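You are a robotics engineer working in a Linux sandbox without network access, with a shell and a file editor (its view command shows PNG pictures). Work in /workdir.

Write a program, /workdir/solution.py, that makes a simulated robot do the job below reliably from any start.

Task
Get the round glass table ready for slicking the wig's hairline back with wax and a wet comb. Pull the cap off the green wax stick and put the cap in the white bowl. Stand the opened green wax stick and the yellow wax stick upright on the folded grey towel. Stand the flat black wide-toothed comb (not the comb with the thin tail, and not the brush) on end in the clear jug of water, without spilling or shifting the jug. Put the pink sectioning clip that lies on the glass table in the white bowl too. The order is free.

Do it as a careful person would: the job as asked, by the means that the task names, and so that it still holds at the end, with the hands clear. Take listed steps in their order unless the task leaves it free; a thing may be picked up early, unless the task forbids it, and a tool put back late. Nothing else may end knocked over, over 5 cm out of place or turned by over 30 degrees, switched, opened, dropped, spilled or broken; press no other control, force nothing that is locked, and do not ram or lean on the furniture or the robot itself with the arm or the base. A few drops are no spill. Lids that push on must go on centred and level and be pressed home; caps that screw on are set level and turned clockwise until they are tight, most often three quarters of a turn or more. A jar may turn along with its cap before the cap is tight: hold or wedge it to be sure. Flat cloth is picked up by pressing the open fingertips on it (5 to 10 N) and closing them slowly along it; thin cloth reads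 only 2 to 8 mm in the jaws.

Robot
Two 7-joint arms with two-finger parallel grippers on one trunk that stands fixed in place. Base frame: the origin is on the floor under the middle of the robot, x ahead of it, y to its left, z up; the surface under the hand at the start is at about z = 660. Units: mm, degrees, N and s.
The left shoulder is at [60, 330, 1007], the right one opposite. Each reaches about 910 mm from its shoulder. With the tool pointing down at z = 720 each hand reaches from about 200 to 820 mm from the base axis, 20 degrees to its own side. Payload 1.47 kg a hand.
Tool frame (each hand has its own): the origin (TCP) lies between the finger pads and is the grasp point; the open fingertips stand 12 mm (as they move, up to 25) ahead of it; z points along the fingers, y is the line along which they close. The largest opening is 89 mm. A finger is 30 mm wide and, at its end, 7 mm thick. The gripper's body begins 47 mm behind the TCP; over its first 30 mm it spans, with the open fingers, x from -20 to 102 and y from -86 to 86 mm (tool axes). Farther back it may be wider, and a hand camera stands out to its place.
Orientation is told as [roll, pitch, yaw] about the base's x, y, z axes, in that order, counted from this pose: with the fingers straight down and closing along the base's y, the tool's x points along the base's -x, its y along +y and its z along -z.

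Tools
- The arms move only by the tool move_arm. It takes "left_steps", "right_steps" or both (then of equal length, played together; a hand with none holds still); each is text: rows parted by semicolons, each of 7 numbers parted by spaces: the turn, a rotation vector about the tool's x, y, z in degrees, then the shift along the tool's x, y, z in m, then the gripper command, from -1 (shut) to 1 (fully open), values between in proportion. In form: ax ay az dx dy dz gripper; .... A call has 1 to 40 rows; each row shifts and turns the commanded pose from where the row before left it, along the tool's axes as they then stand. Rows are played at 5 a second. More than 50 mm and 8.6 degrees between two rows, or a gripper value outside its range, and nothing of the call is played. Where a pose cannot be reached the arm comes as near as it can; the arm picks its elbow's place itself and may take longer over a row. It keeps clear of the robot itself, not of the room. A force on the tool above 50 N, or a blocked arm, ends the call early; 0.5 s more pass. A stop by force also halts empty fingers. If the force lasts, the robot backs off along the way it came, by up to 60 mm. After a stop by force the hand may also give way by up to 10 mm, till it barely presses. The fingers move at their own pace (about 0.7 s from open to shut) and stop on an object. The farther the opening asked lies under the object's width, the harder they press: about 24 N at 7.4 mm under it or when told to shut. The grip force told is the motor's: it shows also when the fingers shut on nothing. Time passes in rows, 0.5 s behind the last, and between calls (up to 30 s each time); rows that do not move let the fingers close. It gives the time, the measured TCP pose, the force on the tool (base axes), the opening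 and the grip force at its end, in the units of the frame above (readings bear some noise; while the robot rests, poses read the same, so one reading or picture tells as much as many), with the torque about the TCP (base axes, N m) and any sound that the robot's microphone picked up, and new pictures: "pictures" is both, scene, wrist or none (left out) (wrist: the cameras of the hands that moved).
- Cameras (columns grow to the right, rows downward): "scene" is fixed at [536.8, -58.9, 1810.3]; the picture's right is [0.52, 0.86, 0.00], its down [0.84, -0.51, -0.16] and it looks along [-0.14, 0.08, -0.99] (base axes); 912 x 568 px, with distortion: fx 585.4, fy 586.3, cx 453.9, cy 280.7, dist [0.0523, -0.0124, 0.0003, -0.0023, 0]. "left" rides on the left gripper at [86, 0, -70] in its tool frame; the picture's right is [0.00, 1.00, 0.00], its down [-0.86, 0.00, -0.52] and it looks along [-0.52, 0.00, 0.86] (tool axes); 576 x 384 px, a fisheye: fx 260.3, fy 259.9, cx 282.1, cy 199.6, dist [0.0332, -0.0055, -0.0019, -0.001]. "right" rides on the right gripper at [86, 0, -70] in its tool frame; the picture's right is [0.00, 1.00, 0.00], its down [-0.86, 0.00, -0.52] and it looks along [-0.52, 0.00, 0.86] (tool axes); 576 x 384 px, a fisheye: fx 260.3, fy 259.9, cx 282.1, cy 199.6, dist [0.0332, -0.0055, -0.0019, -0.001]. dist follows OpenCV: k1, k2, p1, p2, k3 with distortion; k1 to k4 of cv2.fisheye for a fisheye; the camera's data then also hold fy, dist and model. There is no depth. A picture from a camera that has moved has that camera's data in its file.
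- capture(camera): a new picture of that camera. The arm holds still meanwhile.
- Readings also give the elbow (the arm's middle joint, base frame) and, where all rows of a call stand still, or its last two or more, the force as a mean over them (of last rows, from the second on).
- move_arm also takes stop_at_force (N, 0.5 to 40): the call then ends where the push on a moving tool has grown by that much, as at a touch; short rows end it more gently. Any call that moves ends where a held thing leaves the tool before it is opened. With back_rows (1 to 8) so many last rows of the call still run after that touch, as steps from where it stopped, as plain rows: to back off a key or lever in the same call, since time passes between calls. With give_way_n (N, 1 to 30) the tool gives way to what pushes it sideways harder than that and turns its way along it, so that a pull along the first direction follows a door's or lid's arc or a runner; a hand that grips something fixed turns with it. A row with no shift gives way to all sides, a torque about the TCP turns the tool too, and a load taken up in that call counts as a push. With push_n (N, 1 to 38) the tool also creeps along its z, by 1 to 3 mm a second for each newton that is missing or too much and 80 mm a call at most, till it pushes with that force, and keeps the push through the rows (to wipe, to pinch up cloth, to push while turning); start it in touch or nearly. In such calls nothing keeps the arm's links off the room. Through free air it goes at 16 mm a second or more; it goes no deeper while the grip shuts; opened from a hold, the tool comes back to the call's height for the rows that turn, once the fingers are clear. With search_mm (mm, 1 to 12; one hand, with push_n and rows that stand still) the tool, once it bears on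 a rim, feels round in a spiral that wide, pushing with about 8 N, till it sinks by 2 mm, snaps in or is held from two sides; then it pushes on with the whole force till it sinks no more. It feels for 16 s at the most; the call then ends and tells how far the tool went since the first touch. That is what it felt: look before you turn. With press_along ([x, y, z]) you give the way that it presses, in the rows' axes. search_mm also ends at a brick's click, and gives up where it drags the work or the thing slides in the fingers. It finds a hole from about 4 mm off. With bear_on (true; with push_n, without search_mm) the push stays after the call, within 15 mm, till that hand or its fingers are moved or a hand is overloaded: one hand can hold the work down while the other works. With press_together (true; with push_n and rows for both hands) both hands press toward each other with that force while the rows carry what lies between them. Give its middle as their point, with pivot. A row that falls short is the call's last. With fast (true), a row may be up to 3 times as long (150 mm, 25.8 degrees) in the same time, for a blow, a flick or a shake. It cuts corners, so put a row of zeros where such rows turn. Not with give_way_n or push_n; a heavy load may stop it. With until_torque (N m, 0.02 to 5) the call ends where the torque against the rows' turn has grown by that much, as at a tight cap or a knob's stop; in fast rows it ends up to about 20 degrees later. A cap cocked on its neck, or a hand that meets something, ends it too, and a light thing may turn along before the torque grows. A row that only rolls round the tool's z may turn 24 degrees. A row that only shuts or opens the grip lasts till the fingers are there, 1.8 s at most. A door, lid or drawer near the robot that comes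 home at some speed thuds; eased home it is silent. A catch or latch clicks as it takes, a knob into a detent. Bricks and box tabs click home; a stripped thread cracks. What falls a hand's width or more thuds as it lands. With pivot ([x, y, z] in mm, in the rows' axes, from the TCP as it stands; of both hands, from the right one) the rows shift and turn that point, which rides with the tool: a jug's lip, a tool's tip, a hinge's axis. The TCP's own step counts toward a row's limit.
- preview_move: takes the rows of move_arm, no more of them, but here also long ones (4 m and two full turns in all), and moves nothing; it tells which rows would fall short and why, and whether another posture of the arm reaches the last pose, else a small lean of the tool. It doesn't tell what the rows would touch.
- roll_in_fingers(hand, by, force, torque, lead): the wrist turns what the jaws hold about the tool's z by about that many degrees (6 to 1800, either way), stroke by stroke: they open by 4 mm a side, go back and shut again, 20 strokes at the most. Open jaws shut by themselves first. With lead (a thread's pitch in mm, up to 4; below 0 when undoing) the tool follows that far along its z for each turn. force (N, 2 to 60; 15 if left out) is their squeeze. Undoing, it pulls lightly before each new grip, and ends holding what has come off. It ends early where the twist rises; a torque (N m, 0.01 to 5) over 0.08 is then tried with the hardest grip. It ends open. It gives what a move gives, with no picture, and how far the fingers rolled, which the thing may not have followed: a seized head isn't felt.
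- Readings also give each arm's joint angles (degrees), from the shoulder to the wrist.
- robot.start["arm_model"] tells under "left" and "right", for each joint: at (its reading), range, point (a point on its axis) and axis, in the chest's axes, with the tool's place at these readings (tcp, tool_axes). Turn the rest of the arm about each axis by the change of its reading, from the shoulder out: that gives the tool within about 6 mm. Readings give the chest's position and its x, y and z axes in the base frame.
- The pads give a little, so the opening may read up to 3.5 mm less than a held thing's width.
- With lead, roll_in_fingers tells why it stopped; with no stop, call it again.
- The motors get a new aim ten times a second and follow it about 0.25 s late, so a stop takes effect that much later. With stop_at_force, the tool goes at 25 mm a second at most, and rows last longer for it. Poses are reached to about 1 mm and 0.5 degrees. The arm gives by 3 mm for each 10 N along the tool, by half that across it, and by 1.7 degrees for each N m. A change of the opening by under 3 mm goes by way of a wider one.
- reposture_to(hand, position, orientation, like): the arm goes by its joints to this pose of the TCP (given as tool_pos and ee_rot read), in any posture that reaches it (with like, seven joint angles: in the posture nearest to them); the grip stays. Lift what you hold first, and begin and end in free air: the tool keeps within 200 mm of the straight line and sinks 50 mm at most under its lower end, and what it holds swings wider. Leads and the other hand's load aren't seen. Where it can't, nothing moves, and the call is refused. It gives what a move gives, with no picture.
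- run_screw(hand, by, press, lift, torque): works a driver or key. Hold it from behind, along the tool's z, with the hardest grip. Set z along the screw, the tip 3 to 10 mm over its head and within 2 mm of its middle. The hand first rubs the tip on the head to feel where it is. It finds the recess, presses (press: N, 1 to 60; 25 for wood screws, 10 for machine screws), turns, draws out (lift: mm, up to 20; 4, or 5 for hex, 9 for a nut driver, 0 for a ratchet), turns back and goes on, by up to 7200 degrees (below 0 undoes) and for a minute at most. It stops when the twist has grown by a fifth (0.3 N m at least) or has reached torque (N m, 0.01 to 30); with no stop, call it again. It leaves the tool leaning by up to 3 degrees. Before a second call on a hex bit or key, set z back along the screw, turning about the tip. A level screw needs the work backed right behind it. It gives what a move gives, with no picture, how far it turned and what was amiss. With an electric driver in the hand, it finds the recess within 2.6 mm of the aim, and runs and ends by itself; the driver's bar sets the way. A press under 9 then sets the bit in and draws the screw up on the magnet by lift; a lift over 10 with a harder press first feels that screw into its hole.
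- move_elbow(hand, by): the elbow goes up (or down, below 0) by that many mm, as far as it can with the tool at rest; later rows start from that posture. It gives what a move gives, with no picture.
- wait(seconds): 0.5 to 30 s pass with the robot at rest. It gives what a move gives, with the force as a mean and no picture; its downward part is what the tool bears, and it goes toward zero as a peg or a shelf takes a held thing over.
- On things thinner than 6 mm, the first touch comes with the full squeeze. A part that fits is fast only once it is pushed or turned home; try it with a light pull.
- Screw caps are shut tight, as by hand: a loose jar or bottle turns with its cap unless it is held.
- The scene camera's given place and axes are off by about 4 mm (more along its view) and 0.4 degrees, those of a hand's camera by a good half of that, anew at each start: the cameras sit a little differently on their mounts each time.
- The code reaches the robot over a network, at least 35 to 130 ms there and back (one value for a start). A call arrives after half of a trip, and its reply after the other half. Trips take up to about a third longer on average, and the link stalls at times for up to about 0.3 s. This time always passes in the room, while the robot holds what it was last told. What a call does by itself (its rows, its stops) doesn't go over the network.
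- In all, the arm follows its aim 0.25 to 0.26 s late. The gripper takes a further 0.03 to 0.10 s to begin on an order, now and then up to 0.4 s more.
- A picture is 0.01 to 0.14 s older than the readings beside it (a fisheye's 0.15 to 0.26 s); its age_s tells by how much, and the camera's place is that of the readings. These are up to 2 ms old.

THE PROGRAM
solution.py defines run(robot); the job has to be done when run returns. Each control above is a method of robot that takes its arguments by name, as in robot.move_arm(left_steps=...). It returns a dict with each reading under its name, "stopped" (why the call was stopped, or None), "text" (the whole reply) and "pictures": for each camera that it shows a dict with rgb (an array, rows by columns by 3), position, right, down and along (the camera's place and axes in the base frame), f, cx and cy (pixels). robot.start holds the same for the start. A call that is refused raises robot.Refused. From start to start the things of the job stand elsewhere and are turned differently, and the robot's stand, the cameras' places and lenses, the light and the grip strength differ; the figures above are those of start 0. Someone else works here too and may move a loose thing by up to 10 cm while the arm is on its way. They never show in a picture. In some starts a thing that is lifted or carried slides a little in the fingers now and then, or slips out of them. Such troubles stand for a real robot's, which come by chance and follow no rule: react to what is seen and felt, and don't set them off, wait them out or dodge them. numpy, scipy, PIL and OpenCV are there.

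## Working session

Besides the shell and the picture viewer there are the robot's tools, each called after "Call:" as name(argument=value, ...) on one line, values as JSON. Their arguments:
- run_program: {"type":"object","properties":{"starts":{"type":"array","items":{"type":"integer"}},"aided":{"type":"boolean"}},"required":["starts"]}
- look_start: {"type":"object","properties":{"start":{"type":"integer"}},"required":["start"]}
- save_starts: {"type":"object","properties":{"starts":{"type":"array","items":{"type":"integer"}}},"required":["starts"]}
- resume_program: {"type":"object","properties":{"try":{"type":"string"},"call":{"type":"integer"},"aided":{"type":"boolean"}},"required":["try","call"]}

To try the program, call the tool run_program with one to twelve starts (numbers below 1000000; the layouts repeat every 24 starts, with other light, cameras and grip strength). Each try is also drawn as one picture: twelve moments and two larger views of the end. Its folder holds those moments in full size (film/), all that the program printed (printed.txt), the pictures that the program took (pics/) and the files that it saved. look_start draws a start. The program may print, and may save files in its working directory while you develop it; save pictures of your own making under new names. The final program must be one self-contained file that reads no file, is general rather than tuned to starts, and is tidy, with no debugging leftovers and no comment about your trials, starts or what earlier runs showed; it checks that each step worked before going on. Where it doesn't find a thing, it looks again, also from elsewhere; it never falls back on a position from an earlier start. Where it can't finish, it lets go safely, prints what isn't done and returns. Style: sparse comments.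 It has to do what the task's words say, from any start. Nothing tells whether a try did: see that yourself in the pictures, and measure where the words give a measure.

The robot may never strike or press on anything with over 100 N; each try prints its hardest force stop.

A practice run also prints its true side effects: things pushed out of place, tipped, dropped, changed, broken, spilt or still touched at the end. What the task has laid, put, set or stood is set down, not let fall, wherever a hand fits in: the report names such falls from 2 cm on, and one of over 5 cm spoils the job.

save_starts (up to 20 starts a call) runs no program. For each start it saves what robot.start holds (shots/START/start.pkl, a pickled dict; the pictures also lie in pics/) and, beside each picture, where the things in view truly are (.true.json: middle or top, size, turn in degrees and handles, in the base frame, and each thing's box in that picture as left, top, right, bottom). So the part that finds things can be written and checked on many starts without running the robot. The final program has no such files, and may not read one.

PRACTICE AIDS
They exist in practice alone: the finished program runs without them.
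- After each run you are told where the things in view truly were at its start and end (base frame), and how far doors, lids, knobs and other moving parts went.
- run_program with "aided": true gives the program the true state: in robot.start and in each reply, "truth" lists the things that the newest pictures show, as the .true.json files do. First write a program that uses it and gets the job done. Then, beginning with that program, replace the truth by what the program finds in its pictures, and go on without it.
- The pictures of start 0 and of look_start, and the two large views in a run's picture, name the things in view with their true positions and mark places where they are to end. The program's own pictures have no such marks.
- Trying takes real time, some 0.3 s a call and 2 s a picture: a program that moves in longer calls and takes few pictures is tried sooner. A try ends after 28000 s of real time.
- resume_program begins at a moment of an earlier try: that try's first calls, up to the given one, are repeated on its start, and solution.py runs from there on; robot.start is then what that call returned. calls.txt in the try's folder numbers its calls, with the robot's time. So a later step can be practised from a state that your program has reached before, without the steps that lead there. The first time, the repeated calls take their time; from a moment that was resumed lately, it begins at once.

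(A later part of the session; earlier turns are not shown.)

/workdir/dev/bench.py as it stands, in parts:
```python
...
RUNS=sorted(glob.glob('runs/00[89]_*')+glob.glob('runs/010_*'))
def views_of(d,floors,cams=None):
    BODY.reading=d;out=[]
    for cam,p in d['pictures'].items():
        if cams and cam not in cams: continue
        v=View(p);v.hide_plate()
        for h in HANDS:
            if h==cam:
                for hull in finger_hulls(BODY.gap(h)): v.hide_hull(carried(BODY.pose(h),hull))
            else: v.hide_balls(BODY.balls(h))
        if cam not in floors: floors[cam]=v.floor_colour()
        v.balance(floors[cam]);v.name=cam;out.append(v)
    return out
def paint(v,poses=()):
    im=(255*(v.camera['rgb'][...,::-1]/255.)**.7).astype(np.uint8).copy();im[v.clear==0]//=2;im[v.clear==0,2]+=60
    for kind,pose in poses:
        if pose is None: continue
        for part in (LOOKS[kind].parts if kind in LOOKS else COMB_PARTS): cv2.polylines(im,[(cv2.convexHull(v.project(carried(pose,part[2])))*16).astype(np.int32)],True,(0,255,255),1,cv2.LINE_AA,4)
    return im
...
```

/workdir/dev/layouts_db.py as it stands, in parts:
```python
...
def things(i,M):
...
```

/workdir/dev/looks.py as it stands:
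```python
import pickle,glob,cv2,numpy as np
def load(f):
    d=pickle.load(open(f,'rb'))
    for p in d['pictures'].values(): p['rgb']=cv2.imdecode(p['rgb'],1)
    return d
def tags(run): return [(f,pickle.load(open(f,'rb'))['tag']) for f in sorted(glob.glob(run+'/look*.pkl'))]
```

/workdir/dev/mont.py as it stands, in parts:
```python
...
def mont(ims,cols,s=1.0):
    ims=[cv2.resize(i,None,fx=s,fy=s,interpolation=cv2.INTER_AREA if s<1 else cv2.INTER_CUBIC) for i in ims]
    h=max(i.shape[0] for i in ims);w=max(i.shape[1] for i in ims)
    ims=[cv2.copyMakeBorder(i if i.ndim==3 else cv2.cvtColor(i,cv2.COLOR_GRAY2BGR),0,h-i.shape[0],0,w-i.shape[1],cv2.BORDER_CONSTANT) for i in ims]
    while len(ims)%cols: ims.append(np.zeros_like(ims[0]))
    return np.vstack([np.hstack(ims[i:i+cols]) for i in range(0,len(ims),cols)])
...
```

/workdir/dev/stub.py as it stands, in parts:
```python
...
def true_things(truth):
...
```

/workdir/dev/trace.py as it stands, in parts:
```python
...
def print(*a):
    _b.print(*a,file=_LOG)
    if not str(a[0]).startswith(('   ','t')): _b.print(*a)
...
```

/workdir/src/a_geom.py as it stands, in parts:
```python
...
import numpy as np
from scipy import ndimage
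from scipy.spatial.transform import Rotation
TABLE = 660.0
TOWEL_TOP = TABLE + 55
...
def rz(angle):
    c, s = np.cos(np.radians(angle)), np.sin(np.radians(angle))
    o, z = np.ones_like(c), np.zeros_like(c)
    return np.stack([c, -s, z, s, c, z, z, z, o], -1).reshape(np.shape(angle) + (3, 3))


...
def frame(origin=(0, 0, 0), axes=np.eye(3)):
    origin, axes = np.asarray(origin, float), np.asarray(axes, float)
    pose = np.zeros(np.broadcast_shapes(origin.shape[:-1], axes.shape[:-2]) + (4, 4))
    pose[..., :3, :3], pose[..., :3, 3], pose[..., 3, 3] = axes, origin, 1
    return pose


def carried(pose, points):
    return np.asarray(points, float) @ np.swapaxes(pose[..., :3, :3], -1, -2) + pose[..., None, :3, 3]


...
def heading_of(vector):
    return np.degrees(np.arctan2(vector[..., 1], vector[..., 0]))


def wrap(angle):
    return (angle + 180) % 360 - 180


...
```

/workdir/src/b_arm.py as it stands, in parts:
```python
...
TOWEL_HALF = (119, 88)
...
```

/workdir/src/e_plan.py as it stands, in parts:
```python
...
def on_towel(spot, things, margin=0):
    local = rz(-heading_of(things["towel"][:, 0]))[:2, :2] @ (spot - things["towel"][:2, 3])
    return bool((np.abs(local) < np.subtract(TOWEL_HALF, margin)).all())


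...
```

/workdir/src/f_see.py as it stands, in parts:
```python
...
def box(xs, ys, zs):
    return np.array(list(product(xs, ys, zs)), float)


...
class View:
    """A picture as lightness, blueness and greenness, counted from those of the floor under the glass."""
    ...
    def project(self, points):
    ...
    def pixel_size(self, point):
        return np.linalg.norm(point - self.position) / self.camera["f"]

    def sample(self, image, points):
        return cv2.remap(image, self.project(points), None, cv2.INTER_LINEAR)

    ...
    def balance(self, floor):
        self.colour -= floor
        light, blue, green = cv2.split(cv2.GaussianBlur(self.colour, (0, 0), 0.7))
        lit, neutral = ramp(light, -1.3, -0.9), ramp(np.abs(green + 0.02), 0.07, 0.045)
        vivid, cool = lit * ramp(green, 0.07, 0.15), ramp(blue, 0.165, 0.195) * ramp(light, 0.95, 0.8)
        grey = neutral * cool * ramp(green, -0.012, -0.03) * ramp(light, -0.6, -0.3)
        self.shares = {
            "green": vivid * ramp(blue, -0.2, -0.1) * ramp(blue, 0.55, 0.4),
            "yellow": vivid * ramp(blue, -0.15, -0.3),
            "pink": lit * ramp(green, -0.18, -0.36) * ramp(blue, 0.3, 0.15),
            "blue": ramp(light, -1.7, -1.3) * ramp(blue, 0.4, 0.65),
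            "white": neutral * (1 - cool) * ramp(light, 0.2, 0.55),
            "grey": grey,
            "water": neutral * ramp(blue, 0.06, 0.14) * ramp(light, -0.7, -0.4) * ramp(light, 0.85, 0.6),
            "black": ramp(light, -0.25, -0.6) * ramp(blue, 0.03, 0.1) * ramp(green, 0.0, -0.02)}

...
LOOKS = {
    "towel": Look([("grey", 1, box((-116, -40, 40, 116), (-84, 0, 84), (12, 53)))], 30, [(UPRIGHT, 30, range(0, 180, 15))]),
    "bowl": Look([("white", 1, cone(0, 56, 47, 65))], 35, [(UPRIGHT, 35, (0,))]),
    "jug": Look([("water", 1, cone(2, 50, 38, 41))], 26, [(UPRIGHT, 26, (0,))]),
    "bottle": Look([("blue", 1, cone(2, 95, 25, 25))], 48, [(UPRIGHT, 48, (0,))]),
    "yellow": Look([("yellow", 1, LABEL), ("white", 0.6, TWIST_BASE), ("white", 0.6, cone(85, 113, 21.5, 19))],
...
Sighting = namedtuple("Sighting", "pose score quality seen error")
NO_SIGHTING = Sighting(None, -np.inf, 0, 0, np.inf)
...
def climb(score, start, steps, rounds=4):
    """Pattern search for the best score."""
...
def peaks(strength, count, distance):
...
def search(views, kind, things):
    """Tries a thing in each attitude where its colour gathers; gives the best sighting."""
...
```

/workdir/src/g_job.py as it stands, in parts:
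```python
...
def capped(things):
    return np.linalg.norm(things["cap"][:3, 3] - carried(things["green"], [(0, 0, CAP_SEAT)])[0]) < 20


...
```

View /workdir/out/m.png

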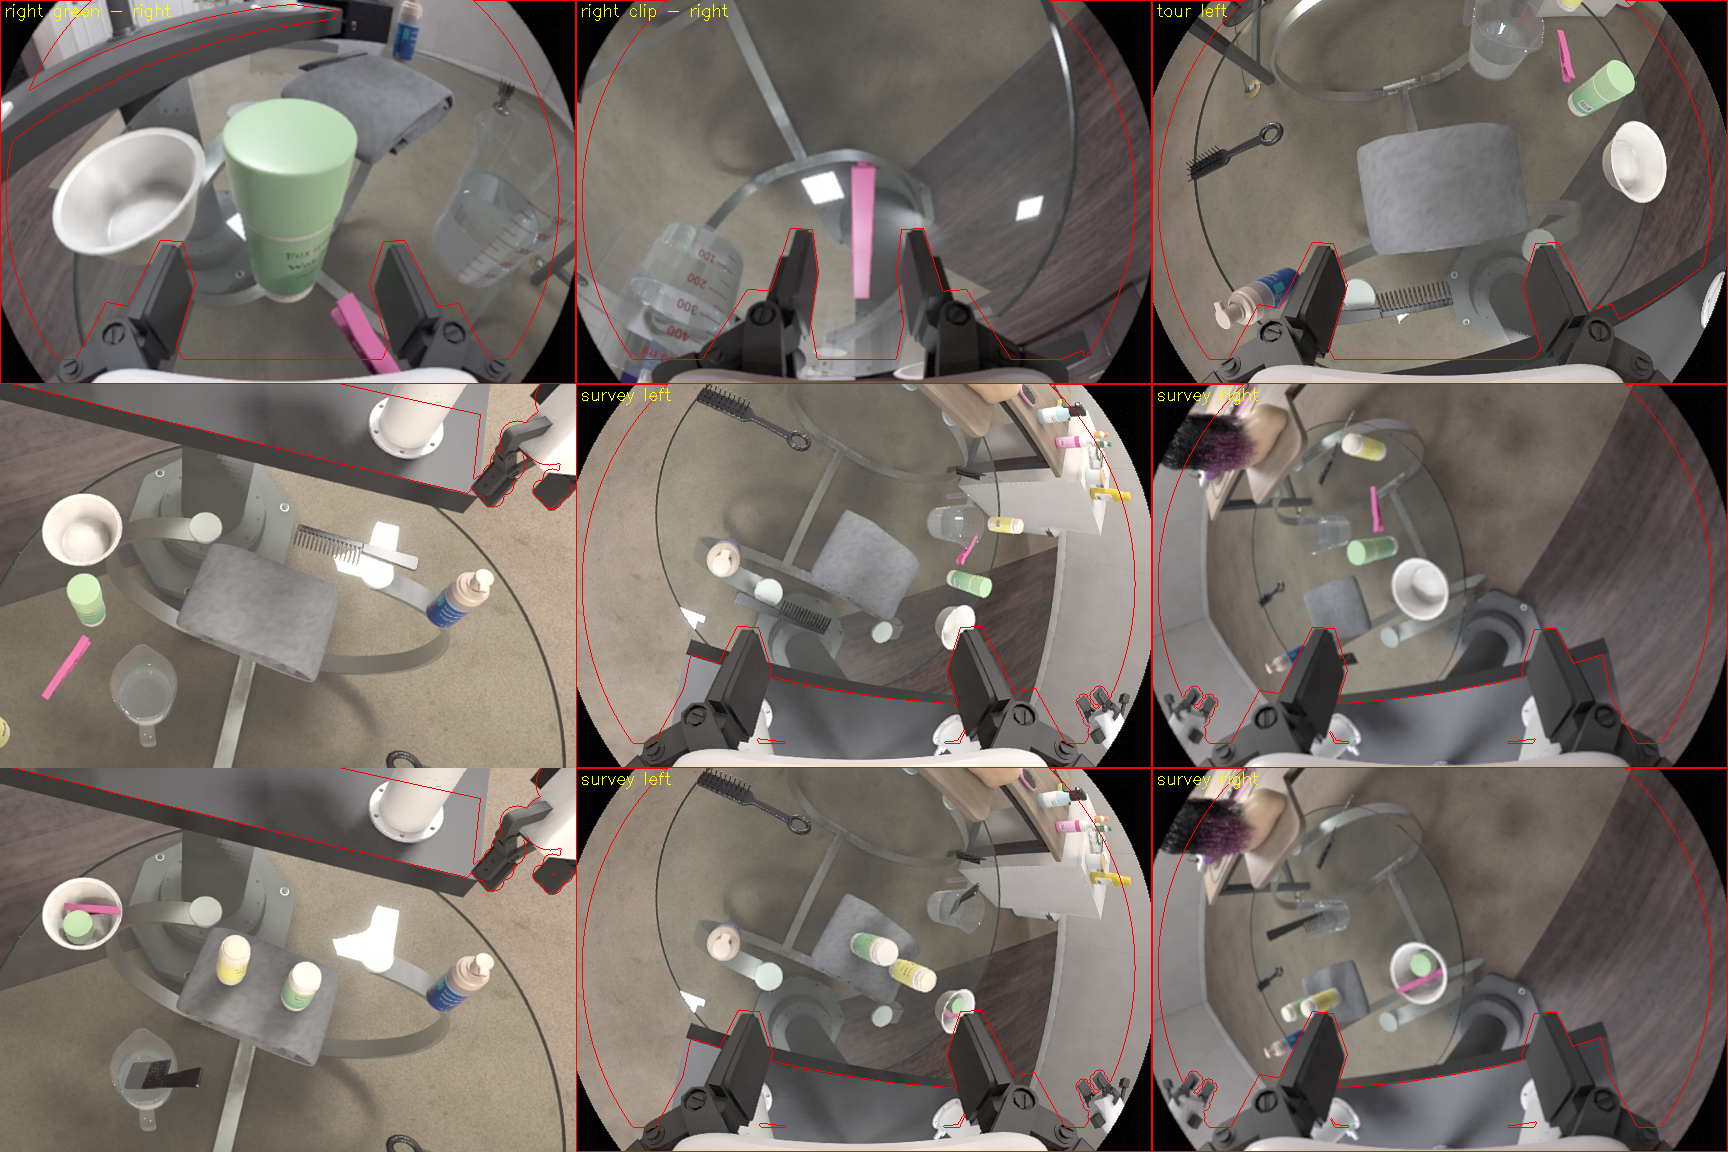

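```bash
cd /workdir && cat > dev/b_search.py <<'P'
exec(open('dev/bench.py').read())
def err(kind,a,b):
    if a is None: return 999,0
    m=LOOKS[kind].middle
    d=np.linalg.norm(carried(a,[(0,0,m)])[0]-carried(b,[(0,0,m)])[0]);ang=0
    if kind in('towel','clip'): ang=wrap(2*(heading_of(a[:,0])-heading_of(b[:,0])))/2
    return d,ang
if __name__=='__main__':
  for run in RUNS:
    d=load(run+'/look00.pkl');t0=time.time();vs=views_of(d,{});T=true_things(d['truth'].values());things={};line=run[5:]+' v%.1f'%(time.time()-t0)
    for kind in('towel','bowl','jug','bottle','yellow','capped','clip'):
        s=search(vs,kind,things);n='green' if kind=='capped' else kind
        if s.pose is not None: things[n]=s.pose
        e=err(kind,s.pose,T[n]) if n in T else (-1,0)
        line+=' | %s %3.0f%s q%.2f s%.1f'%(kind[:3],e[0],'/%.0f'%e[1] if e[1] else '',s.quality,s.seen)
    print(line,'%.1fs'%(time.time()-t0))
P
python dev/b_search.py
```

```text
008_start0 v0.3 | tow   2/1 q0.80 s1.0 | bow   5 q0.85 s1.0 | jug   5 q0.85 s1.1 | bot  -1 q0.58 s1.0 | yel   5 q0.70 s0.7 | cap   4 q0.89 s1.0 | cli   6/-1 q0.63 s1.5 6.2s
009_start1 v0.3 | tow   7 q0.82 s1.0 | bow   7 q0.86 s1.0 | jug   8 q0.85 s1.2 | bot  -1 q0.56 s1.0 | yel   8 q0.76 s0.6 | cap   2 q0.89 s1.0 | cli   2/-1 q0.88 s1.2 5.8s
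009_start2 v0.2 | tow  11/1 q0.77 s0.9 | bow   8 q0.88 s1.0 | jug 204 q0.82 s1.4 | bot   7 q0.63 s1.0 | yel   4 q0.80 s0.7 | cap   1 q0.85 s1.0 | cli   8/1 q0.59 s1.4 5.4s
009_start3 v0.2 | tow   5 q0.75 s0.8 | bow 808 q0.88 s1.1 | jug   5 q0.91 s1.1 | bot   2 q0.59 s0.5 | yel   5 q0.85 s0.7 | cap   4 q0.94 s1.0 | cli   2 q0.85 s1.2 6.8s
009_start4 v0.3 | tow   1/-1 q0.83 s1.0 | bow   5 q0.89 s1.0 | jug   3 q0.87 s1.1 | bot  -1 q0.53 s1.0 | yel   5 q0.70 s0.7 | cap   5 q0.90 s1.0 | cli   6/2 q0.78 s1.3 5.7s
009_start5 v0.2 | tow  13 q0.60 s0.8 | bow   3 q0.90 s1.1 | jug   2 q0.88 s1.2 | bot   9 q0.62 s0.9 | yel   4 q0.85 s0.7 | cap   0 q0.91 s1.0 | cli   2/1 q0.83 s1.3 6.2s
009_start6 v0.2 | tow   1/1 q0.69 s0.9 | bow 401 q0.88 s1.2 | jug   8 q0.86 s1.1 | bot  18 q0.49 s0.9 | yel   4 q0.86 s0.7 | cap   4 q0.90 s1.0 | cli   3 q0.77 s1.3 5.2s
009_start7 v0.3 | tow   9/-2 q0.71 s0.9 | bow   3 q0.91 s1.1 | jug 318 q0.80 s1.4 | bot   5 q0.56 s0.7 | yel   4 q0.83 s0.7 | cap   4 q0.89 s1.1 | cli   2 q0.80 s1.2 5.9s
009_start8 v0.2 | tow   8 q0.84 s1.0 | bow   5 q0.87 s1.0 | jug 415 q0.78 s1.5 | bot  -1 q0.59 s1.0 | yel   4 q0.79 s0.7 | cap   4 q0.93 s1.0 | cli   4/1 q0.73 s1.3 5.0s
010_start11 v0.2 | tow   6/1 q0.81 s0.9 | bow   4 q0.90 s1.0 | jug   9 q0.89 s1.1 | bot   6 q0.54 s0.6 | yel   5 q0.86 s0.7 | cap   4 q0.92 s1.1 | cli   7 q0.78 s1.3 5.8s
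010_start15 v0.3 | tow   4/1 q0.81 s1.0 | bow   9 q0.86 s0.9 | jug   8 q0.86 s1.2 | bot  -1 q0.54 s1.0 | yel   4 q0.72 s0.7 | cap   8 q0.80 s1.0 | cli  10 q0.72 s1.1 5.6s
010_start17 v0.2 | tow   5/-3 q0.84 s1.0 | bow 723 q0.84 s1.1 | jug  11 q0.87 s1.1 | bot  -1 q0.47 s1.1 | yel   3 q0.72 s0.7 | cap   7 q0.90 s1.0 | cli   0 q0.79 s1.3 5.0s
010_start19 v0.2 | tow  16/-3 q0.71 s0.8 | bow   2 q0.91 s1.0 | jug 306 q0.78 s1.4 | bot   5 q0.68 s1.0 | yel   3 q0.83 s0.7 | cap   3 q0.94 s1.0 | cli  20 q0.73 s1.2 5.2s
010_start23 v0.2 | tow  12/-4 q0.74 s0.8 | bow   8 q0.91 s1.1 | jug 167 q0.79 s1.4 | bot  19 q0.62 s0.8 | yel   4 q0.72 s0.7 | cap   4 q0.89 s1.0 | cli   3/4 q0.66 s1.3 4.4s
010_start3 v0.2 | tow   2/1 q0.76 s0.9 | bow 804 q0.86 s1.1 | jug   5 q0.91 s1.2 | bot   2 q0.60 s0.6 | yel   4 q0.85 s0.7 | cap   3 q0.94 s1.0 | cli   2 q0.85 s1.2 5.7s
010_start5 v0.1 | tow  15 q0.60 s0.9 | bow   1 q0.90 s1.1 | jug 365 q0.80 s1.4 | bot   9 q0.62 s0.9 | yel   4 q0.86 s0.7 | cap   2 q0.92 s1.0 | cli   1/1 q0.84 s1.3 4.7s
010_start9 v0.2 | tow   4/5 q0.73 s1.0 | bow   3 q0.89 s1.0 | jug 143 q0.80 s1.3 | bot   4 q0.55 s1.0 | yel   2 q0.85 s0.7 | cap   2 q0.89 s0.9 | cli   5/1 q0.72 s1.3 4.5s
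```

```bash
cd /workdir && cat > /tmp/m2.py <<'P'
exec(open('dev/bench.py').read())
ims=[];X,Y=np.meshgrid(np.arange(-130,130,.5),np.arange(-45,45,.5));P=np.dstack([X,Y,0*X])
for run in RUNS[:16]:
    best=None
    for f,t in tags(run):
        if 'comb -' in t and best is None: best=f
    if best is None: continue
    d=load(best);T=true_things(d['truth'].values());
    if 'comb' not in T: continue
    v=views_of(d,{})[0];im=v.sample(v.camera['rgb'][...,::-1],carried(T['comb'],P.reshape(-1,3)).reshape(P.shape));im=(255*(im/255.)**.6).astype(np.uint8)
    for x in(-105,8,105): cv2.line(im,(int((x+130)*2),0),(int((x+130)*2),20),(0,255,255))
    for y in(-23,-16,-10,-4,23): cv2.line(im,(0,int((y+45)*2)),(25,int((y+45)*2)),(0,255,255));cv2.line(im,(495,int((y+45)*2)),(520,int((y+45)*2)),(0,255,255))
    cv2.putText(im,run[5:]+' z%.0f'%T['comb'][2,2],(60,14),0,.45,(0,255,255),1);ims.append(im)
cv2.imwrite('out/m.png',mont(ims,3,1))
P
python /tmp/m2.py
```

```text
(no output)
```

View /workdir/out/m.png

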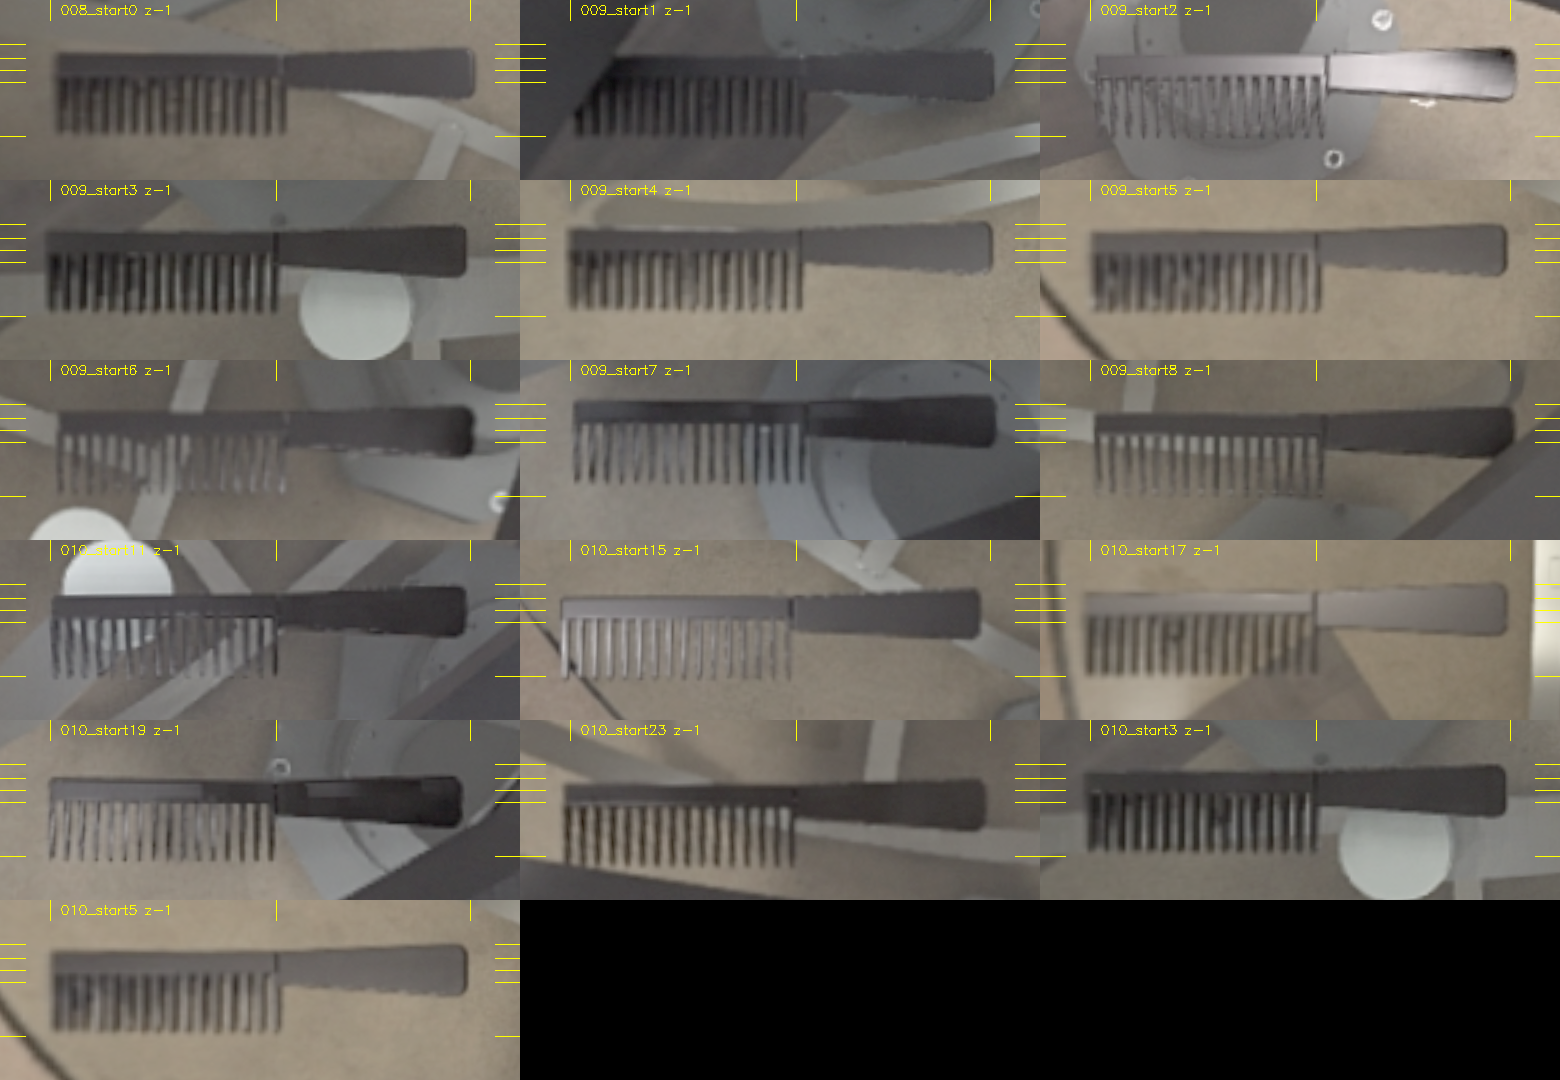

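```bash
cd /workdir && cat > src/f_comb.py <<'P'
# ---------------------------------------------------------------- finding the comb

# The comb may look darker or lighter than the floor, so it is told by its edges and by the pitch of its teeth.
PITCH = 7.33
TEETH = box(np.arange(66) * PITCH / 4 - 107, (-3, 3, 9, 15), [0])
WAVE = np.exp(0.5j * np.pi * np.arange(16))


def edge_probes():
    probes = []
    for a, b, count in (((-104, -19), (6, -19), 4), ((10, -18.5), (100, -22), 4),
                        ((105, -20), (105, 1), 1), ((100, 3), (12, -2), 4)):
        inward = rz(90)[:2, :2] @ np.subtract(b, a) / np.hypot(*np.subtract(b, a))
        line = np.linspace(a, b, 5 * count).reshape(count, 1, 5, 2)
        probes.append(line + np.array([1, 3, -1, -3])[:, None, None] * inward)
    return np.pad(np.concatenate(probes).reshape(-1, 2), ((0, 0), (0, 1)))


EDGES = edge_probes()


def comb_marks(view, poses):
    """How plainly a picture shows the edges and the teeth in each pose, and how much of them is in view."""
    image = np.dstack([view.colour * np.float32([1, 2, 3]), view.clear])
    edges = view.sample(image, carried(poses, EDGES)).reshape(len(poses), -1, 2, 10, 4)
    sides = edges[..., :3].mean(3)
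    contrast, edge_clear = np.linalg.norm(sides[:, :, 0] - sides[:, :, 1], axis=-1), edges[..., 3].min((2, 3))
    teeth = view.sample(image, carried(poses, TEETH)).reshape(len(poses), -1, 4, 4)
    teeth_clear = teeth[:, 2:, :, 3] * teeth[:, :-2, :, 3]
    ripple = (np.tanh((teeth[:, 2:, :, 0] - teeth[:, :-2, :, 0]) / 0.06) * teeth_clear).mean(-1)
    return ((edge_clear * contrast / (contrast + 0.15)).mean(1), np.abs(ripple.reshape(-1, 4, 16) @ WAVE).mean(1) / 10,
            (edge_clear.mean(1) + teeth_clear.mean((1, 2))) / 2)


def fit_comb(view, guesses):
    """The best pose near any of the guesses, from one picture."""
    def moved(pose, change):
        return pose @ frame(change * (1, 1, 0), rz(change[..., 2])) @ frame((45, 0, 0))

    def score(poses):
        edges, teeth, _ = comb_marks(view, poses)
        return edges + 0.5 * teeth

    changes = box(range(-14, 15, 7), np.arange(-10, 11, 2.5), np.arange(-7.5, 8, 2.5))
    poses = np.concatenate([moved(guess @ frame((-45, 0, 0)), changes) for guess in guesses])
    coarse = poses[score(poses).argmax()] @ frame((-45, 0, 0))
    pose = moved(coarse, climb(lambda change: score(moved(coarse, change)[None])[0], np.zeros(3), (4, 1.5, 1), 3))
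    edges, teeth, seen = (values[0] for values in comb_marks(view, pose[None]))
    quality = min(edges, 0.25 + teeth) / max(seen, 0.6)
    return Sighting(pose, edges + teeth, quality, seen, view.error(pose[:3, 3]) + 4 * (1 - seen))


def refit_comb(views, *guesses):
    seen = [fit_comb(view, guesses) for view in views if comb_marks(view, guesses[0][None])[2][0] > 0.3]
    if not seen:
        return NO_SIGHTING
    best = max(seen, key=lambda one: one.quality - 0.02 * one.error)
    return best._replace(score=sum(one.score for one in seen))


def search_comb(views, things):
    step, guesses = 2, []
    grid = np.stack(np.meshgrid(np.arange(360) * step + 120.0, np.arange(720) * step - 720.0, indexing="ij"), -1)
    frequencies = np.stack(np.meshgrid(*(np.fft.fftfreq(n, step) for n in grid.shape[:2]), indexing="ij"), -1)
    levels = np.full(grid.shape[:2], TABLE + 3)
    if "towel" in things:
        levels[on_towel(grid, things)] = TOWEL_TOP + 3
    spectra = []
    for view in views:
        light, clear = (view.sample(image, np.dstack([grid, levels])) for image in (view.colour[..., 0], view.clear))
        spectra.append(fft.fft2(clear * np.tanh((light - cv2.GaussianBlur(light, (0, 0), 1.5)) / 0.03)))
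    headings, strength = np.arange(0, 180, 7.5), []
    for heading in headings:
        along, across = np.moveaxis(frequencies @ rz(heading)[:2, :2], -1, 0)
        band = np.exp(-2 * np.pi ** 2 * ((30 * (along - 1 / PITCH)) ** 2 + (9 * across) ** 2)).astype(np.float32)
        strength.append(sum(np.abs(fft.ifft2(band * spectrum)) for spectrum in spectra))
    for spot in peaks(np.max(strength, 0), 3, 30):
        centre = frame((*grid[spot], levels[spot]), rz(headings[np.argmax([layer[spot] for layer in strength])]))
        ways = [centre @ frame(axes=np.diag([x, y, x * y])) @ frame((48, -6, 0)) for x, y in product((1, -1), repeat=2)]
        guesses += [refit_comb(views, way) for way in ways]
    return max(guesses, key=lambda seen: seen.score, default=NO_SIGHTING)
P
python - <<'P'
s=open('/workdir/src/a_geom.py').read()
s=s.replace("from scipy import ndimage","from scipy import fft, ndimage");open('/workdir/src/a_geom.py','w').write(s)
s=open('/workdir/src/e_plan.py').read()
s=s.replace('''    local = rz(-heading_of(things["towel"][:, 0]))[:2, :2] @ (spot - things["towel"][:2, 3])
    return bool((np.abs(local) < np.subtract(TOWEL_HALF, margin)).all())''','''    local = (spot - things["towel"][:2, 3]) @ things["towel"][:2, :2]
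    return (np.abs(local) < np.subtract(TOWEL_HALF, margin)).all(-1)''');open('/workdir/src/e_plan.py','w').write(s)
s=open('/workdir/src/f_see.py').read()
s=s.replace('''    def sample(self, image, points):''','''    def error(self, point):
        return 1.2 * self.pixel_size(point) + (2 if self.camera["model"] == "fisheye" else 5)

    def sample(self, image, points):''');open('/workdir/src/f_see.py','w').write(s)
s=open('/workdir/dev/bench.py').read()
s=s.replace("def views_of","COMB_PARTS=[(0,0,box((-105,8),(-19,21),[0])),(0,0,np.array([(8,-18,0),(8,-2,0),(105,-22,0),(105,3,0)]))]\ndef views_of");open('/workdir/dev/bench.py','w').write(s)
P
cat > dev/b_comb.py <<'P'
exec(open('dev/bench.py').read())
def cerr(a,b):
    if a is None: return 'none'
    r=np.linalg.inv(b)@a;g=carried(r,[(63,-10,0)])[0]-(63,-10,0)
    return '%3.0f,%3.0f/%3.0f%s'%(g[0],g[1],heading_of(r[:,0]),'' if r[2,2]>0 else 'F')
for run in RUNS:
    fl={};line=run[5:]
    for f,t in tags(run):
        if f.endswith('00.pkl'):
            d=load(f);vs=views_of(d,fl);T=true_things(d['truth'].values());t0=time.time();s=search_comb(vs,T);line+=' S %s q%.2f sc%.2f %.1fs'%(cerr(s.pose,T['comb']),s.quality,s.score,time.time()-t0);last=T
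        elif 'comb -' in t:
            d=load(f);vs=views_of(d,fl);T=true_things(d['truth'].values())
            if 'comb' in T:
                s=refit_comb(vs,T['comb']@frame((5,-6,0),rz(3)));line+=' | %s q%.2f'%(cerr(s.pose,T['comb']),s.quality)
    d=load(tags(run)[-1][0]);s=search_comb(views_of(d,fl),last);line+=' || end q%.2f sc%.2f'%(s.quality,s.score)
    print(line)
P
python dev/b_comb.py
```

```text
Still running in the background as job /tmp/bash_jobs.1000/5e2092f8afc2 (pid 2877).
```

```bash
cat /tmp/bash_jobs.1000/5e2092f8afc2/stdout; top -bn1 | head -12
```

```text
top - 17:54:21 up  1:38,  0 users,  load average: 1.02, 0.95, 0.78
Tasks: 74 total, 2 running, 72 sleep, 0 d-sleep, 0 stopped, 0 zombie
%Cpu(s): 51.2 us,  0.0 sy,  0.0 ni, 48.8 id,  0.0 wa,  0.0 hi,  0.0 si,  0.0 st 
MiB Mem :   3987.3 total,   3128.2 free,    545.2 used,    540.4 buff/cache     
MiB Swap:      0.0 total,      0.0 free,      0.0 used.   3442.0 avail Mem 

  PID USER      PR  NI    VIRT    RES    SHR S  %CPU  %MEM     TIME+ COMMAND
 2882 agent     20   0  701096 242928  49660 R  98.1   5.9   9:40.61 python3.13
    1 root      10 -10   67796  13208   9772 S   0.0   0.3   0:33.44 process_a+
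    2 root      20   0       0      0      0 S   0.0   0.0   0:00.00 kthreadd
    3 root      20   0       0      0      0 S   0.0   0.0   0:00.00 pool_work+
    4 root       0 -20       0      0      0 I   0.0   0.0   0:00.00 kworker/R+
```

```bash
cd /workdir && kill -- -$(cat /tmp/bash_jobs.1000/5e2092f8afc2/pid); python - <<'P'
s=open('/workdir/src/f_comb.py').read()
s=s.replace("    image = np.dstack([view.colour * np.float32([1, 2, 3]), view.clear])\n","").replace("view.sample(image, carried(poses","view.sample(view.layers, carried(poses")
open('/workdir/src/f_comb.py','w').write(s)
s=open('/workdir/src/f_see.py').read()
s=s.replace("        self.colour -= floor\n","        self.colour -= floor\n        self.layers = np.dstack([self.colour * np.float32([1, 2, 3]), self.clear])\n")
open('/workdir/src/f_see.py','w').write(s)
P
cat > /tmp/p.py <<'P'
exec(open('dev/bench.py').read())
import cProfile,pstats
d=load(RUNS[0]+'/look00.pkl');vs=views_of(d,{});T=true_things(d['truth'].values())
cProfile.run('s=search_comb(vs,T)','/tmp/prof');pstats.Stats('/tmp/prof').sort_stats('tottime').print_stats(8);print(s,T['comb'])
P
python /tmp/p.py | cut -c1-150
```

```text
Mon Dec 21 17:54:37 2026    /tmp/prof

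         376511 function calls (376503 primitive calls) in 3.809 seconds

   Ordered by: internal time
   List reduced from 169 to 8 due to restriction <8>

   ncalls  tottime  percall  cumtime  percall filename:lineno(function)
     3462    1.090    0.000    1.344    0.000 <string>:782(project)
       75    0.559    0.007    0.559    0.007 {built-in method scipy.fft._pocketfft.pypocketfft.c2c}
     3456    0.311    0.000    0.331    0.000 <string>:41(carried)
    13934    0.304    0.000    0.304    0.000 {method 'reduce' of 'numpy.ufunc' objects}
     3462    0.194    0.000    0.194    0.000 {remap}
        1    0.169    0.169    3.805    3.805 <string>:1036(search_comb)
     1728    0.158    0.000    2.314    0.001 <string>:998(comb_marks)


Sighting(pose=array([[ 3.74606593e-01,  9.27183855e-01,  0.00000000e+00,
         4.85993331e+02],
       [ 9.27183855e-01, -3.74606593e-01,  0.00000000e+00,
         3.34232347e+02],
       [ 0.00000000e+00,  0.00000000e+00, -1.00000000e+00,
         6.63000000e+02],
       [ 0.00000000e+00,  0.00000000e+00,  0.00000000e+00,
         1.00000000e+00]]), score=np.float64(4.012422348031179), quality=np.float32(0.7413118), seen=np.float32(1.0), error=np.float64(4.4247815265716
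 [ 9.27183855e-01 -3.74606593e-01  0.00000000e+00  3.34000000e+02]
 [ 0.00000000e+00  0.00000000e+00 -1.00000000e+00  6.63000000e+02]
 [ 0.00000000e+00  0.00000000e+00  0.00000000e+00  1.00000000e+00]]
```

```bash
cd /workdir && timeout 500 python -u dev/b_comb.py
```

```text
008_start0 S   1,  3/  0 q0.74 sc4.01 3.4s |   2,  1/  0 q0.80 |   2,  1/  0 q0.81 || end q0.33 sc1.21
009_start1 S   5, -1/ -2 q0.53 sc2.94 4.1s |   3,  2/ -0 q0.67 |   2,  2/ -0 q0.77 |  -2, -2/ -2 q0.69 |  -0, -1/ -0 q0.76 |  -1, -1/ -1 q0.71 |  -2, -0/  0 q0.77 |  -2,  4/ -0 q0.72 |  25,  3/ -0 q0.68 |  -1,  3/ -0 q0.71 |  17,  4/ -0 q0.72 |  -1,  3/ -1 q0.72 |  18,  3/ -0 q0.73 |  -2,  3/ -1 q0.73 |  26,  3/ -1 q0.67 |  -2,  4/ -1 q0.73 |  13,  5/ -0 q0.72 |   0,  3/ -1 q0.71 |  18,  3/ -0 q0.72 |  -1,  3/ -1 q0.71 |  11,  3/ -1 q0.75 |  -3,  3/ -1 q0.72 |  11,  3/ -1 q0.75 |  -3,  3/ -0 q0.72 |  12,  5/  1 q0.75 |  -3,  3/ -1 q0.71 |   9,  3/ -1 q0.76 |  -3,  3/ -1 q0.72 |  12,  4/  1 q0.74 || end q0.75 sc3.11
009_start2 S   2,-12/ -1 q0.75 sc3.58 4.4s |   4, -0/ -1 q0.72 |   2, -1/ -0 q0.75 |  -2, -3/  0 q0.74 |   2, -3/  0 q0.79 || end q0.51 sc1.35
009_start3 S  -2,  3/ -1 q0.65 sc3.34 3.7s |  -0,  0/  1 q0.80 |  -1, -0/  0 q0.81 |  -0,  0/ -0 q0.75 |   1, -0/ -0 q0.67 |  -1, -1/ -0 q0.76 |  -1, -0/  0 q0.59 || end q0.33 sc1.09
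009_start4 S  -3,  3/  0 q0.74 sc3.81 3.9s |  -0, -2/ -0 q0.75 |   2, -1/ -0 q0.82 || end q0.32 sc1.40
009_start5 S   0,  0/ -1 q0.55 sc2.63 3.0s |   2, -1/  0 q0.75 |   2, -1/ -0 q0.82 || end q0.31 sc1.31
009_start6 S  -3, -3/  1 q0.73 sc2.57 2.5s |   3, -0/  1 q0.72 |  -1, -0/  1 q0.66 |   2, -1/  0 q0.75 |  -2,  0/  1 q0.61 || end q0.71 sc2.61
009_start7 S  -3,  6/  1 q0.80 sc3.54 4.0s |   3, -5/  1 q0.81 |   6, -4/  1 q0.82 |  -2,  3/ -0 q0.81 |   1,  3/  0 q0.84 |   1,  2/  1 q0.69 |  -0,  2/  1 q0.85 || end q0.28 sc1.23
009_start8 S  -3,  1/ -1 q0.58 sc3.54 5.1s |   4,  1/ -0 q0.77 |   3,  1/ -0 q0.79 |  -2,  0/  1 q0.69 |  -2,  0/  1 q0.91 || end q0.33 sc1.44
010_start11 S  -2, -2/  1 q0.74 sc3.34 2.9s |  -0,  0/ -0 q0.81 |  -2,  0/ -0 q0.83 |  -5,  1/ -0 q0.67 |  -3,  1/  0 q0.75 |  16,  1/ -0 q0.75 |  -2,  0/  1 q0.94 || end q0.29 sc1.21
010_start15 S   1, -1/ -0 q0.76 sc3.81 3.6s |  -3,  2/  0 q0.77 |  -2,  2/  1 q0.91 |  -2,  2/  0 q0.99 || end q0.34 sc1.34
010_start17 S  -1,  0/ -1 q0.69 sc3.92 3.9s |  -0, -0/  0 q0.67 |  -1, -1/ -0 q0.73 |  -4, -1/ -1 q0.71 || end q0.34 sc1.46
010_start19 S   3,  3/  1 q0.75 sc3.74 3.5s |  -1,  5/  1 q0.81 |  -3,  4/  1 q0.86 |   8,  3/  1 q0.90 |  -3,  1/  0 q0.76 |  -3,  1/ -0 q0.87 |  -4,  1/ -1 q0.86 || end q0.29 sc1.29
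010_start23 S   6, -2/  1 q0.84 sc3.57 3.8s |  -2,  7/  0 q0.82 |  -2,  6/  1 q0.82 |  -2,  7/  2 q0.66 |  -4, -0/ -0 q0.73 |  -0, -1/ -1 q0.83 |   5, -0/  0 q0.80 || end q0.31 sc1.32
010_start3 S  -2,  3/ -1 q0.65 sc3.22 3.1s |  -2, -0/  0 q0.81 |  -2,  0/  1 q0.81 |  -0, -0/  0 q0.80 || end q0.33 sc1.17
010_start5 S   3,  5/  0 q0.63 sc2.61 2.7s |   2, -1/ -0 q0.76 |   2, -1/ -0 q0.82 |   4, -0/  0 q0.81 || end q0.33 sc1.38
010_start9 S   6,  8/  1 q0.59 sc3.53 3.5s |  -0, -1/  1 q0.76 |   1, -1/  0 q0.78 |  -2, -1/  0 q0.80 || end q0.53 sc2.08
```

```bash
cd /workdir && cat > /tmp/p.py <<'P'
exec(open('dev/bench.py').read())
ims=[]
def crop(v,pose,T=None):
    im=paint(v,[('comb',pose)]);c=v.project(pose[:3,3][None])[0].astype(int);x=np.clip(c[0]-288,0,im.shape[1]-576);y=np.clip(c[1]-192,0,im.shape[0]-384);return im[y:y+384,x:x+576]
for run in('runs/009_start2','runs/010_start9'):
    fl={};d=load(run+'/look00.pkl');views_of(d,fl);T=true_things(d['truth'].values())
    d=load(tags(run)[-1][0]);vs=views_of(d,fl);s=search_comb(vs,T);ims+=[crop(v,s.pose) for v in vs]
for run,k in(('runs/009_start1',7),('runs/010_start11',4),('runs/010_start23',1)):
    fl={};views_of(load(run+'/look00.pkl'),fl);f=[f for f,t in tags(run) if 'comb -' in t][k];d=load(f);T=true_things(d['truth'].values());vs=views_of(d,fl)
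    ims.append(crop(vs[0],refit_comb(vs,T['comb']@frame((5,-6,0),rz(3))).pose))
cv2.imwrite('out/m.png',mont(ims,3,1))
P
python /tmp/p.py
```

```text
(no output)
```

View /workdir/out/m.png

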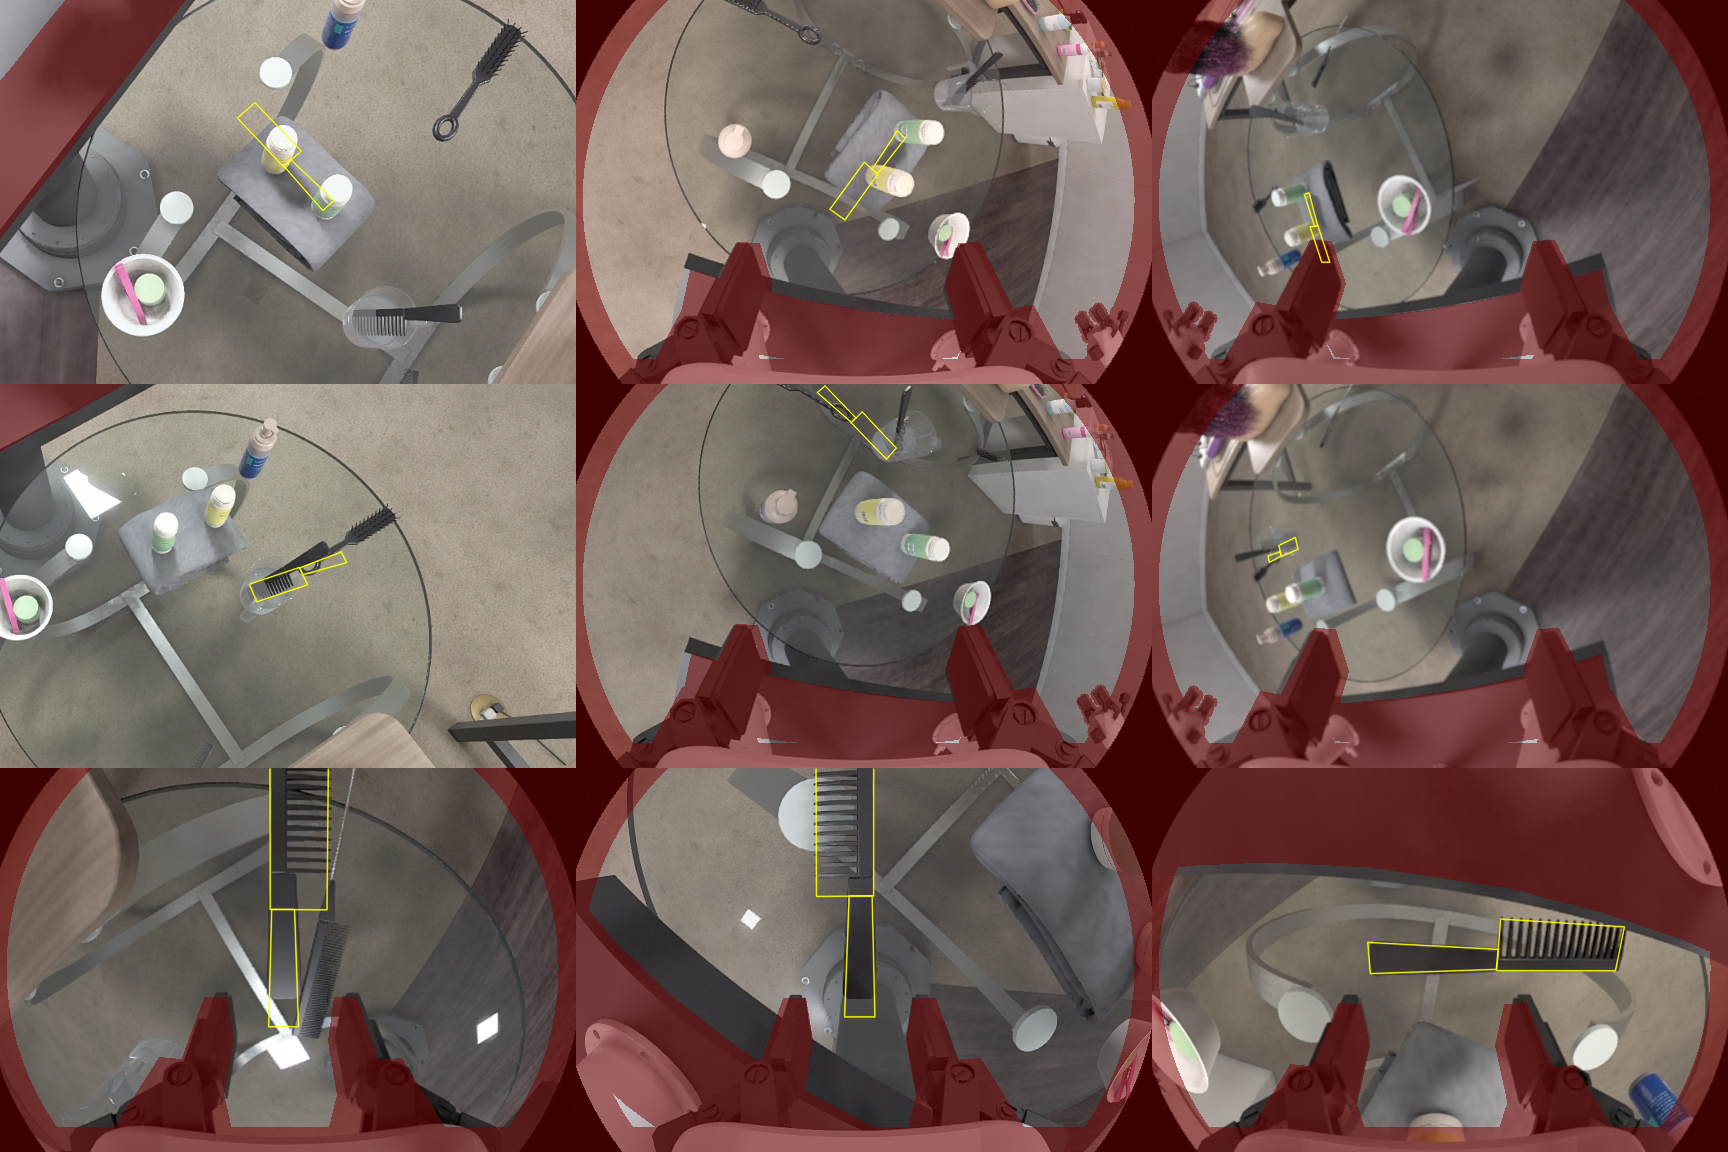

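```bash
cd /workdir && python - <<'P'
exec(open('dev/bench.py').read())
for run in RUNS[9:13]:
    d=load(run+'/look00.pkl')
    print(run,[(t['name'],t.get('foot_top_z'),t.get('size')) for t in d['truth'].values() if 'stick' in t['name'] or 'jug' in t['name'] or 'bowl' in t['name'] or 'towel' in t['name']])
names=collections.Counter()
for run in RUNS:
    for f,t in tags(run)[:5]: names.update(load(f)['truth'].keys())
print(names)
P
```

```text
runs/010_start11 [('green hair wax stick', [672.0, 765.0], [46.0, 46.0, 93.0]), ('tint bowl', [660.0, 717.0], [132.0, 129.0, 57.0]), ('folded hand towel', [650.0, 723.0], [238.0, 176.0, 55.0]), ('yellow hair wax stick', [672.0, 765.0], [46.0, 46.0, 93.0]), ('water jug', [660.0, 775.0], [133.0, 95.0, 115.0]), ('wax stick cap', [749.0, 783.0], [49.0, 49.0, 34.0])]
runs/010_start15 [('green hair wax stick', [672.0, 765.0], [46.0, 46.0, 93.0]), ('tint bowl', [660.0, 717.0], [132.0, 129.0, 57.0]), ('folded hand towel', [650.0, 723.0], [238.0, 176.0, 55.0]), ('yellow hair wax stick', [672.0, 765.0], [46.0, 46.0, 93.0]), ('water jug', [660.0, 775.0], [133.0, 95.0, 115.0]), ('yellow stick wax', None, None), ('wax stick cap', [749.0, 783.0], [49.0, 49.0, 34.0]), ('yellow wax stick twist base', None, None)]
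runs/010_start17 [('green hair wax stick', [672.0, 765.0], [46.0, 46.0, 93.0]), ('tint bowl', [660.0, 717.0], [132.0, 129.0, 57.0]), ('folded hand towel', [650.0, 723.0], [238.0, 176.0, 55.0]), ('yellow hair wax stick', [672.0, 765.0], [46.0, 46.0, 93.0]), ('water jug', [660.0, 775.0], [133.0, 95.0, 115.0]), ('yellow stick wax', None, None), ('wax stick cap', [749.0, 783.0], [49.0, 49.0, 34.0])]
runs/010_start19 [('green hair wax stick', [672.0, 765.0], [46.0, 46.0, 93.0]), ('tint bowl', [660.0, 717.0], [132.0, 129.0, 57.0]), ('folded hand towel', [650.0, 723.0], [238.0, 176.0, 55.0]), ('yellow hair wax stick', [672.0, 765.0], [46.0, 46.0, 93.0]), ('water jug', [660.0, 775.0], [133.0, 95.0, 115.0])]
Counter({'green hair wax stick': 85, 'tint bowl': 85, 'folded hand towel': 85, 'yellow hair wax stick': 85, 'wide-tooth comb': 85, 'water jug': 85, 'sectioning clip': 85, 'wax stick cap': 78, 'foam mousse pump': 64, 'green wax stick twist base': 60, 'foam mousse bottle': 56, 'yellow stick wax': 52, 'pink clip jaw': 43, 'yellow wax stick twist base': 29, 'tail comb': 26, 'hair lock': 17, 'vent brush': 6})
```

```bash
cd /workdir && cat > /tmp/p.py <<'P'
exec(open('dev/bench.py').read())
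# side-on rectified patches of the sticks, jug and bowl
ims=[]
def side(v,foot,w=35,h=135):
    d=v.position-foot;a=np.array([-d[1],d[0],0]);a/=np.linalg.norm(a)
    U,Z=np.meshgrid(np.arange(-w,w,.4),np.arange(h,-25,-.4));P=foot+U[...,None]*a+Z[...,None]*[0,0,1]
    im=v.sample(v.camera['rgb'][...,::-1],P);im=(255*(im/255.)**.8).astype(np.uint8)
    for z in range(0,h,10): cv2.line(im,(0,int((h-z)/.4)),(14 if z%50==0 else 6,int((h-z)/.4)),(0,255,255))
    cv2.putText(im,'%.0f'%np.degrees(np.arctan2(d[2]-60,np.hypot(*d[:2]))),(20,12),0,.45,(0,255,255),1);return im
for n in('green','yellow','capped'):
    c=[]
    for run in RUNS[9:]:
        for f,t in tags(run):
            d=pickle.load(open(f,'rb'));T=true_things(d['truth'].values());m='green' if n=='capped' else n
            if m not in T or t.endswith(m): continue
            if m=='green' and ('cap' in T and capped(T))!=(n=='capped'): continue
            if n=='green' and 'cap' not in T: continue
            for cam,p in d['pictures'].items():
                r=np.array(p['position'])-T[m][:3,3]-(0,0,60);el=r[2]/np.linalg.norm(r)
                if -r@p['along']/np.linalg.norm(r)>.6 and -r@p['down']/np.linalg.norm(r)<.15: c.append((el+np.linalg.norm(r)/500,f,cam,m))
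    for _,f,cam,m in sorted(c)[:9]:
        d=load(f);ims.append(side(View(d['pictures'][cam]),true_things(d['truth'].values())[m][:3,3]))
cv2.imwrite('out/m.png',mont(ims,9,1))
P
python /tmp/p.py
```

```text
(no output)
```

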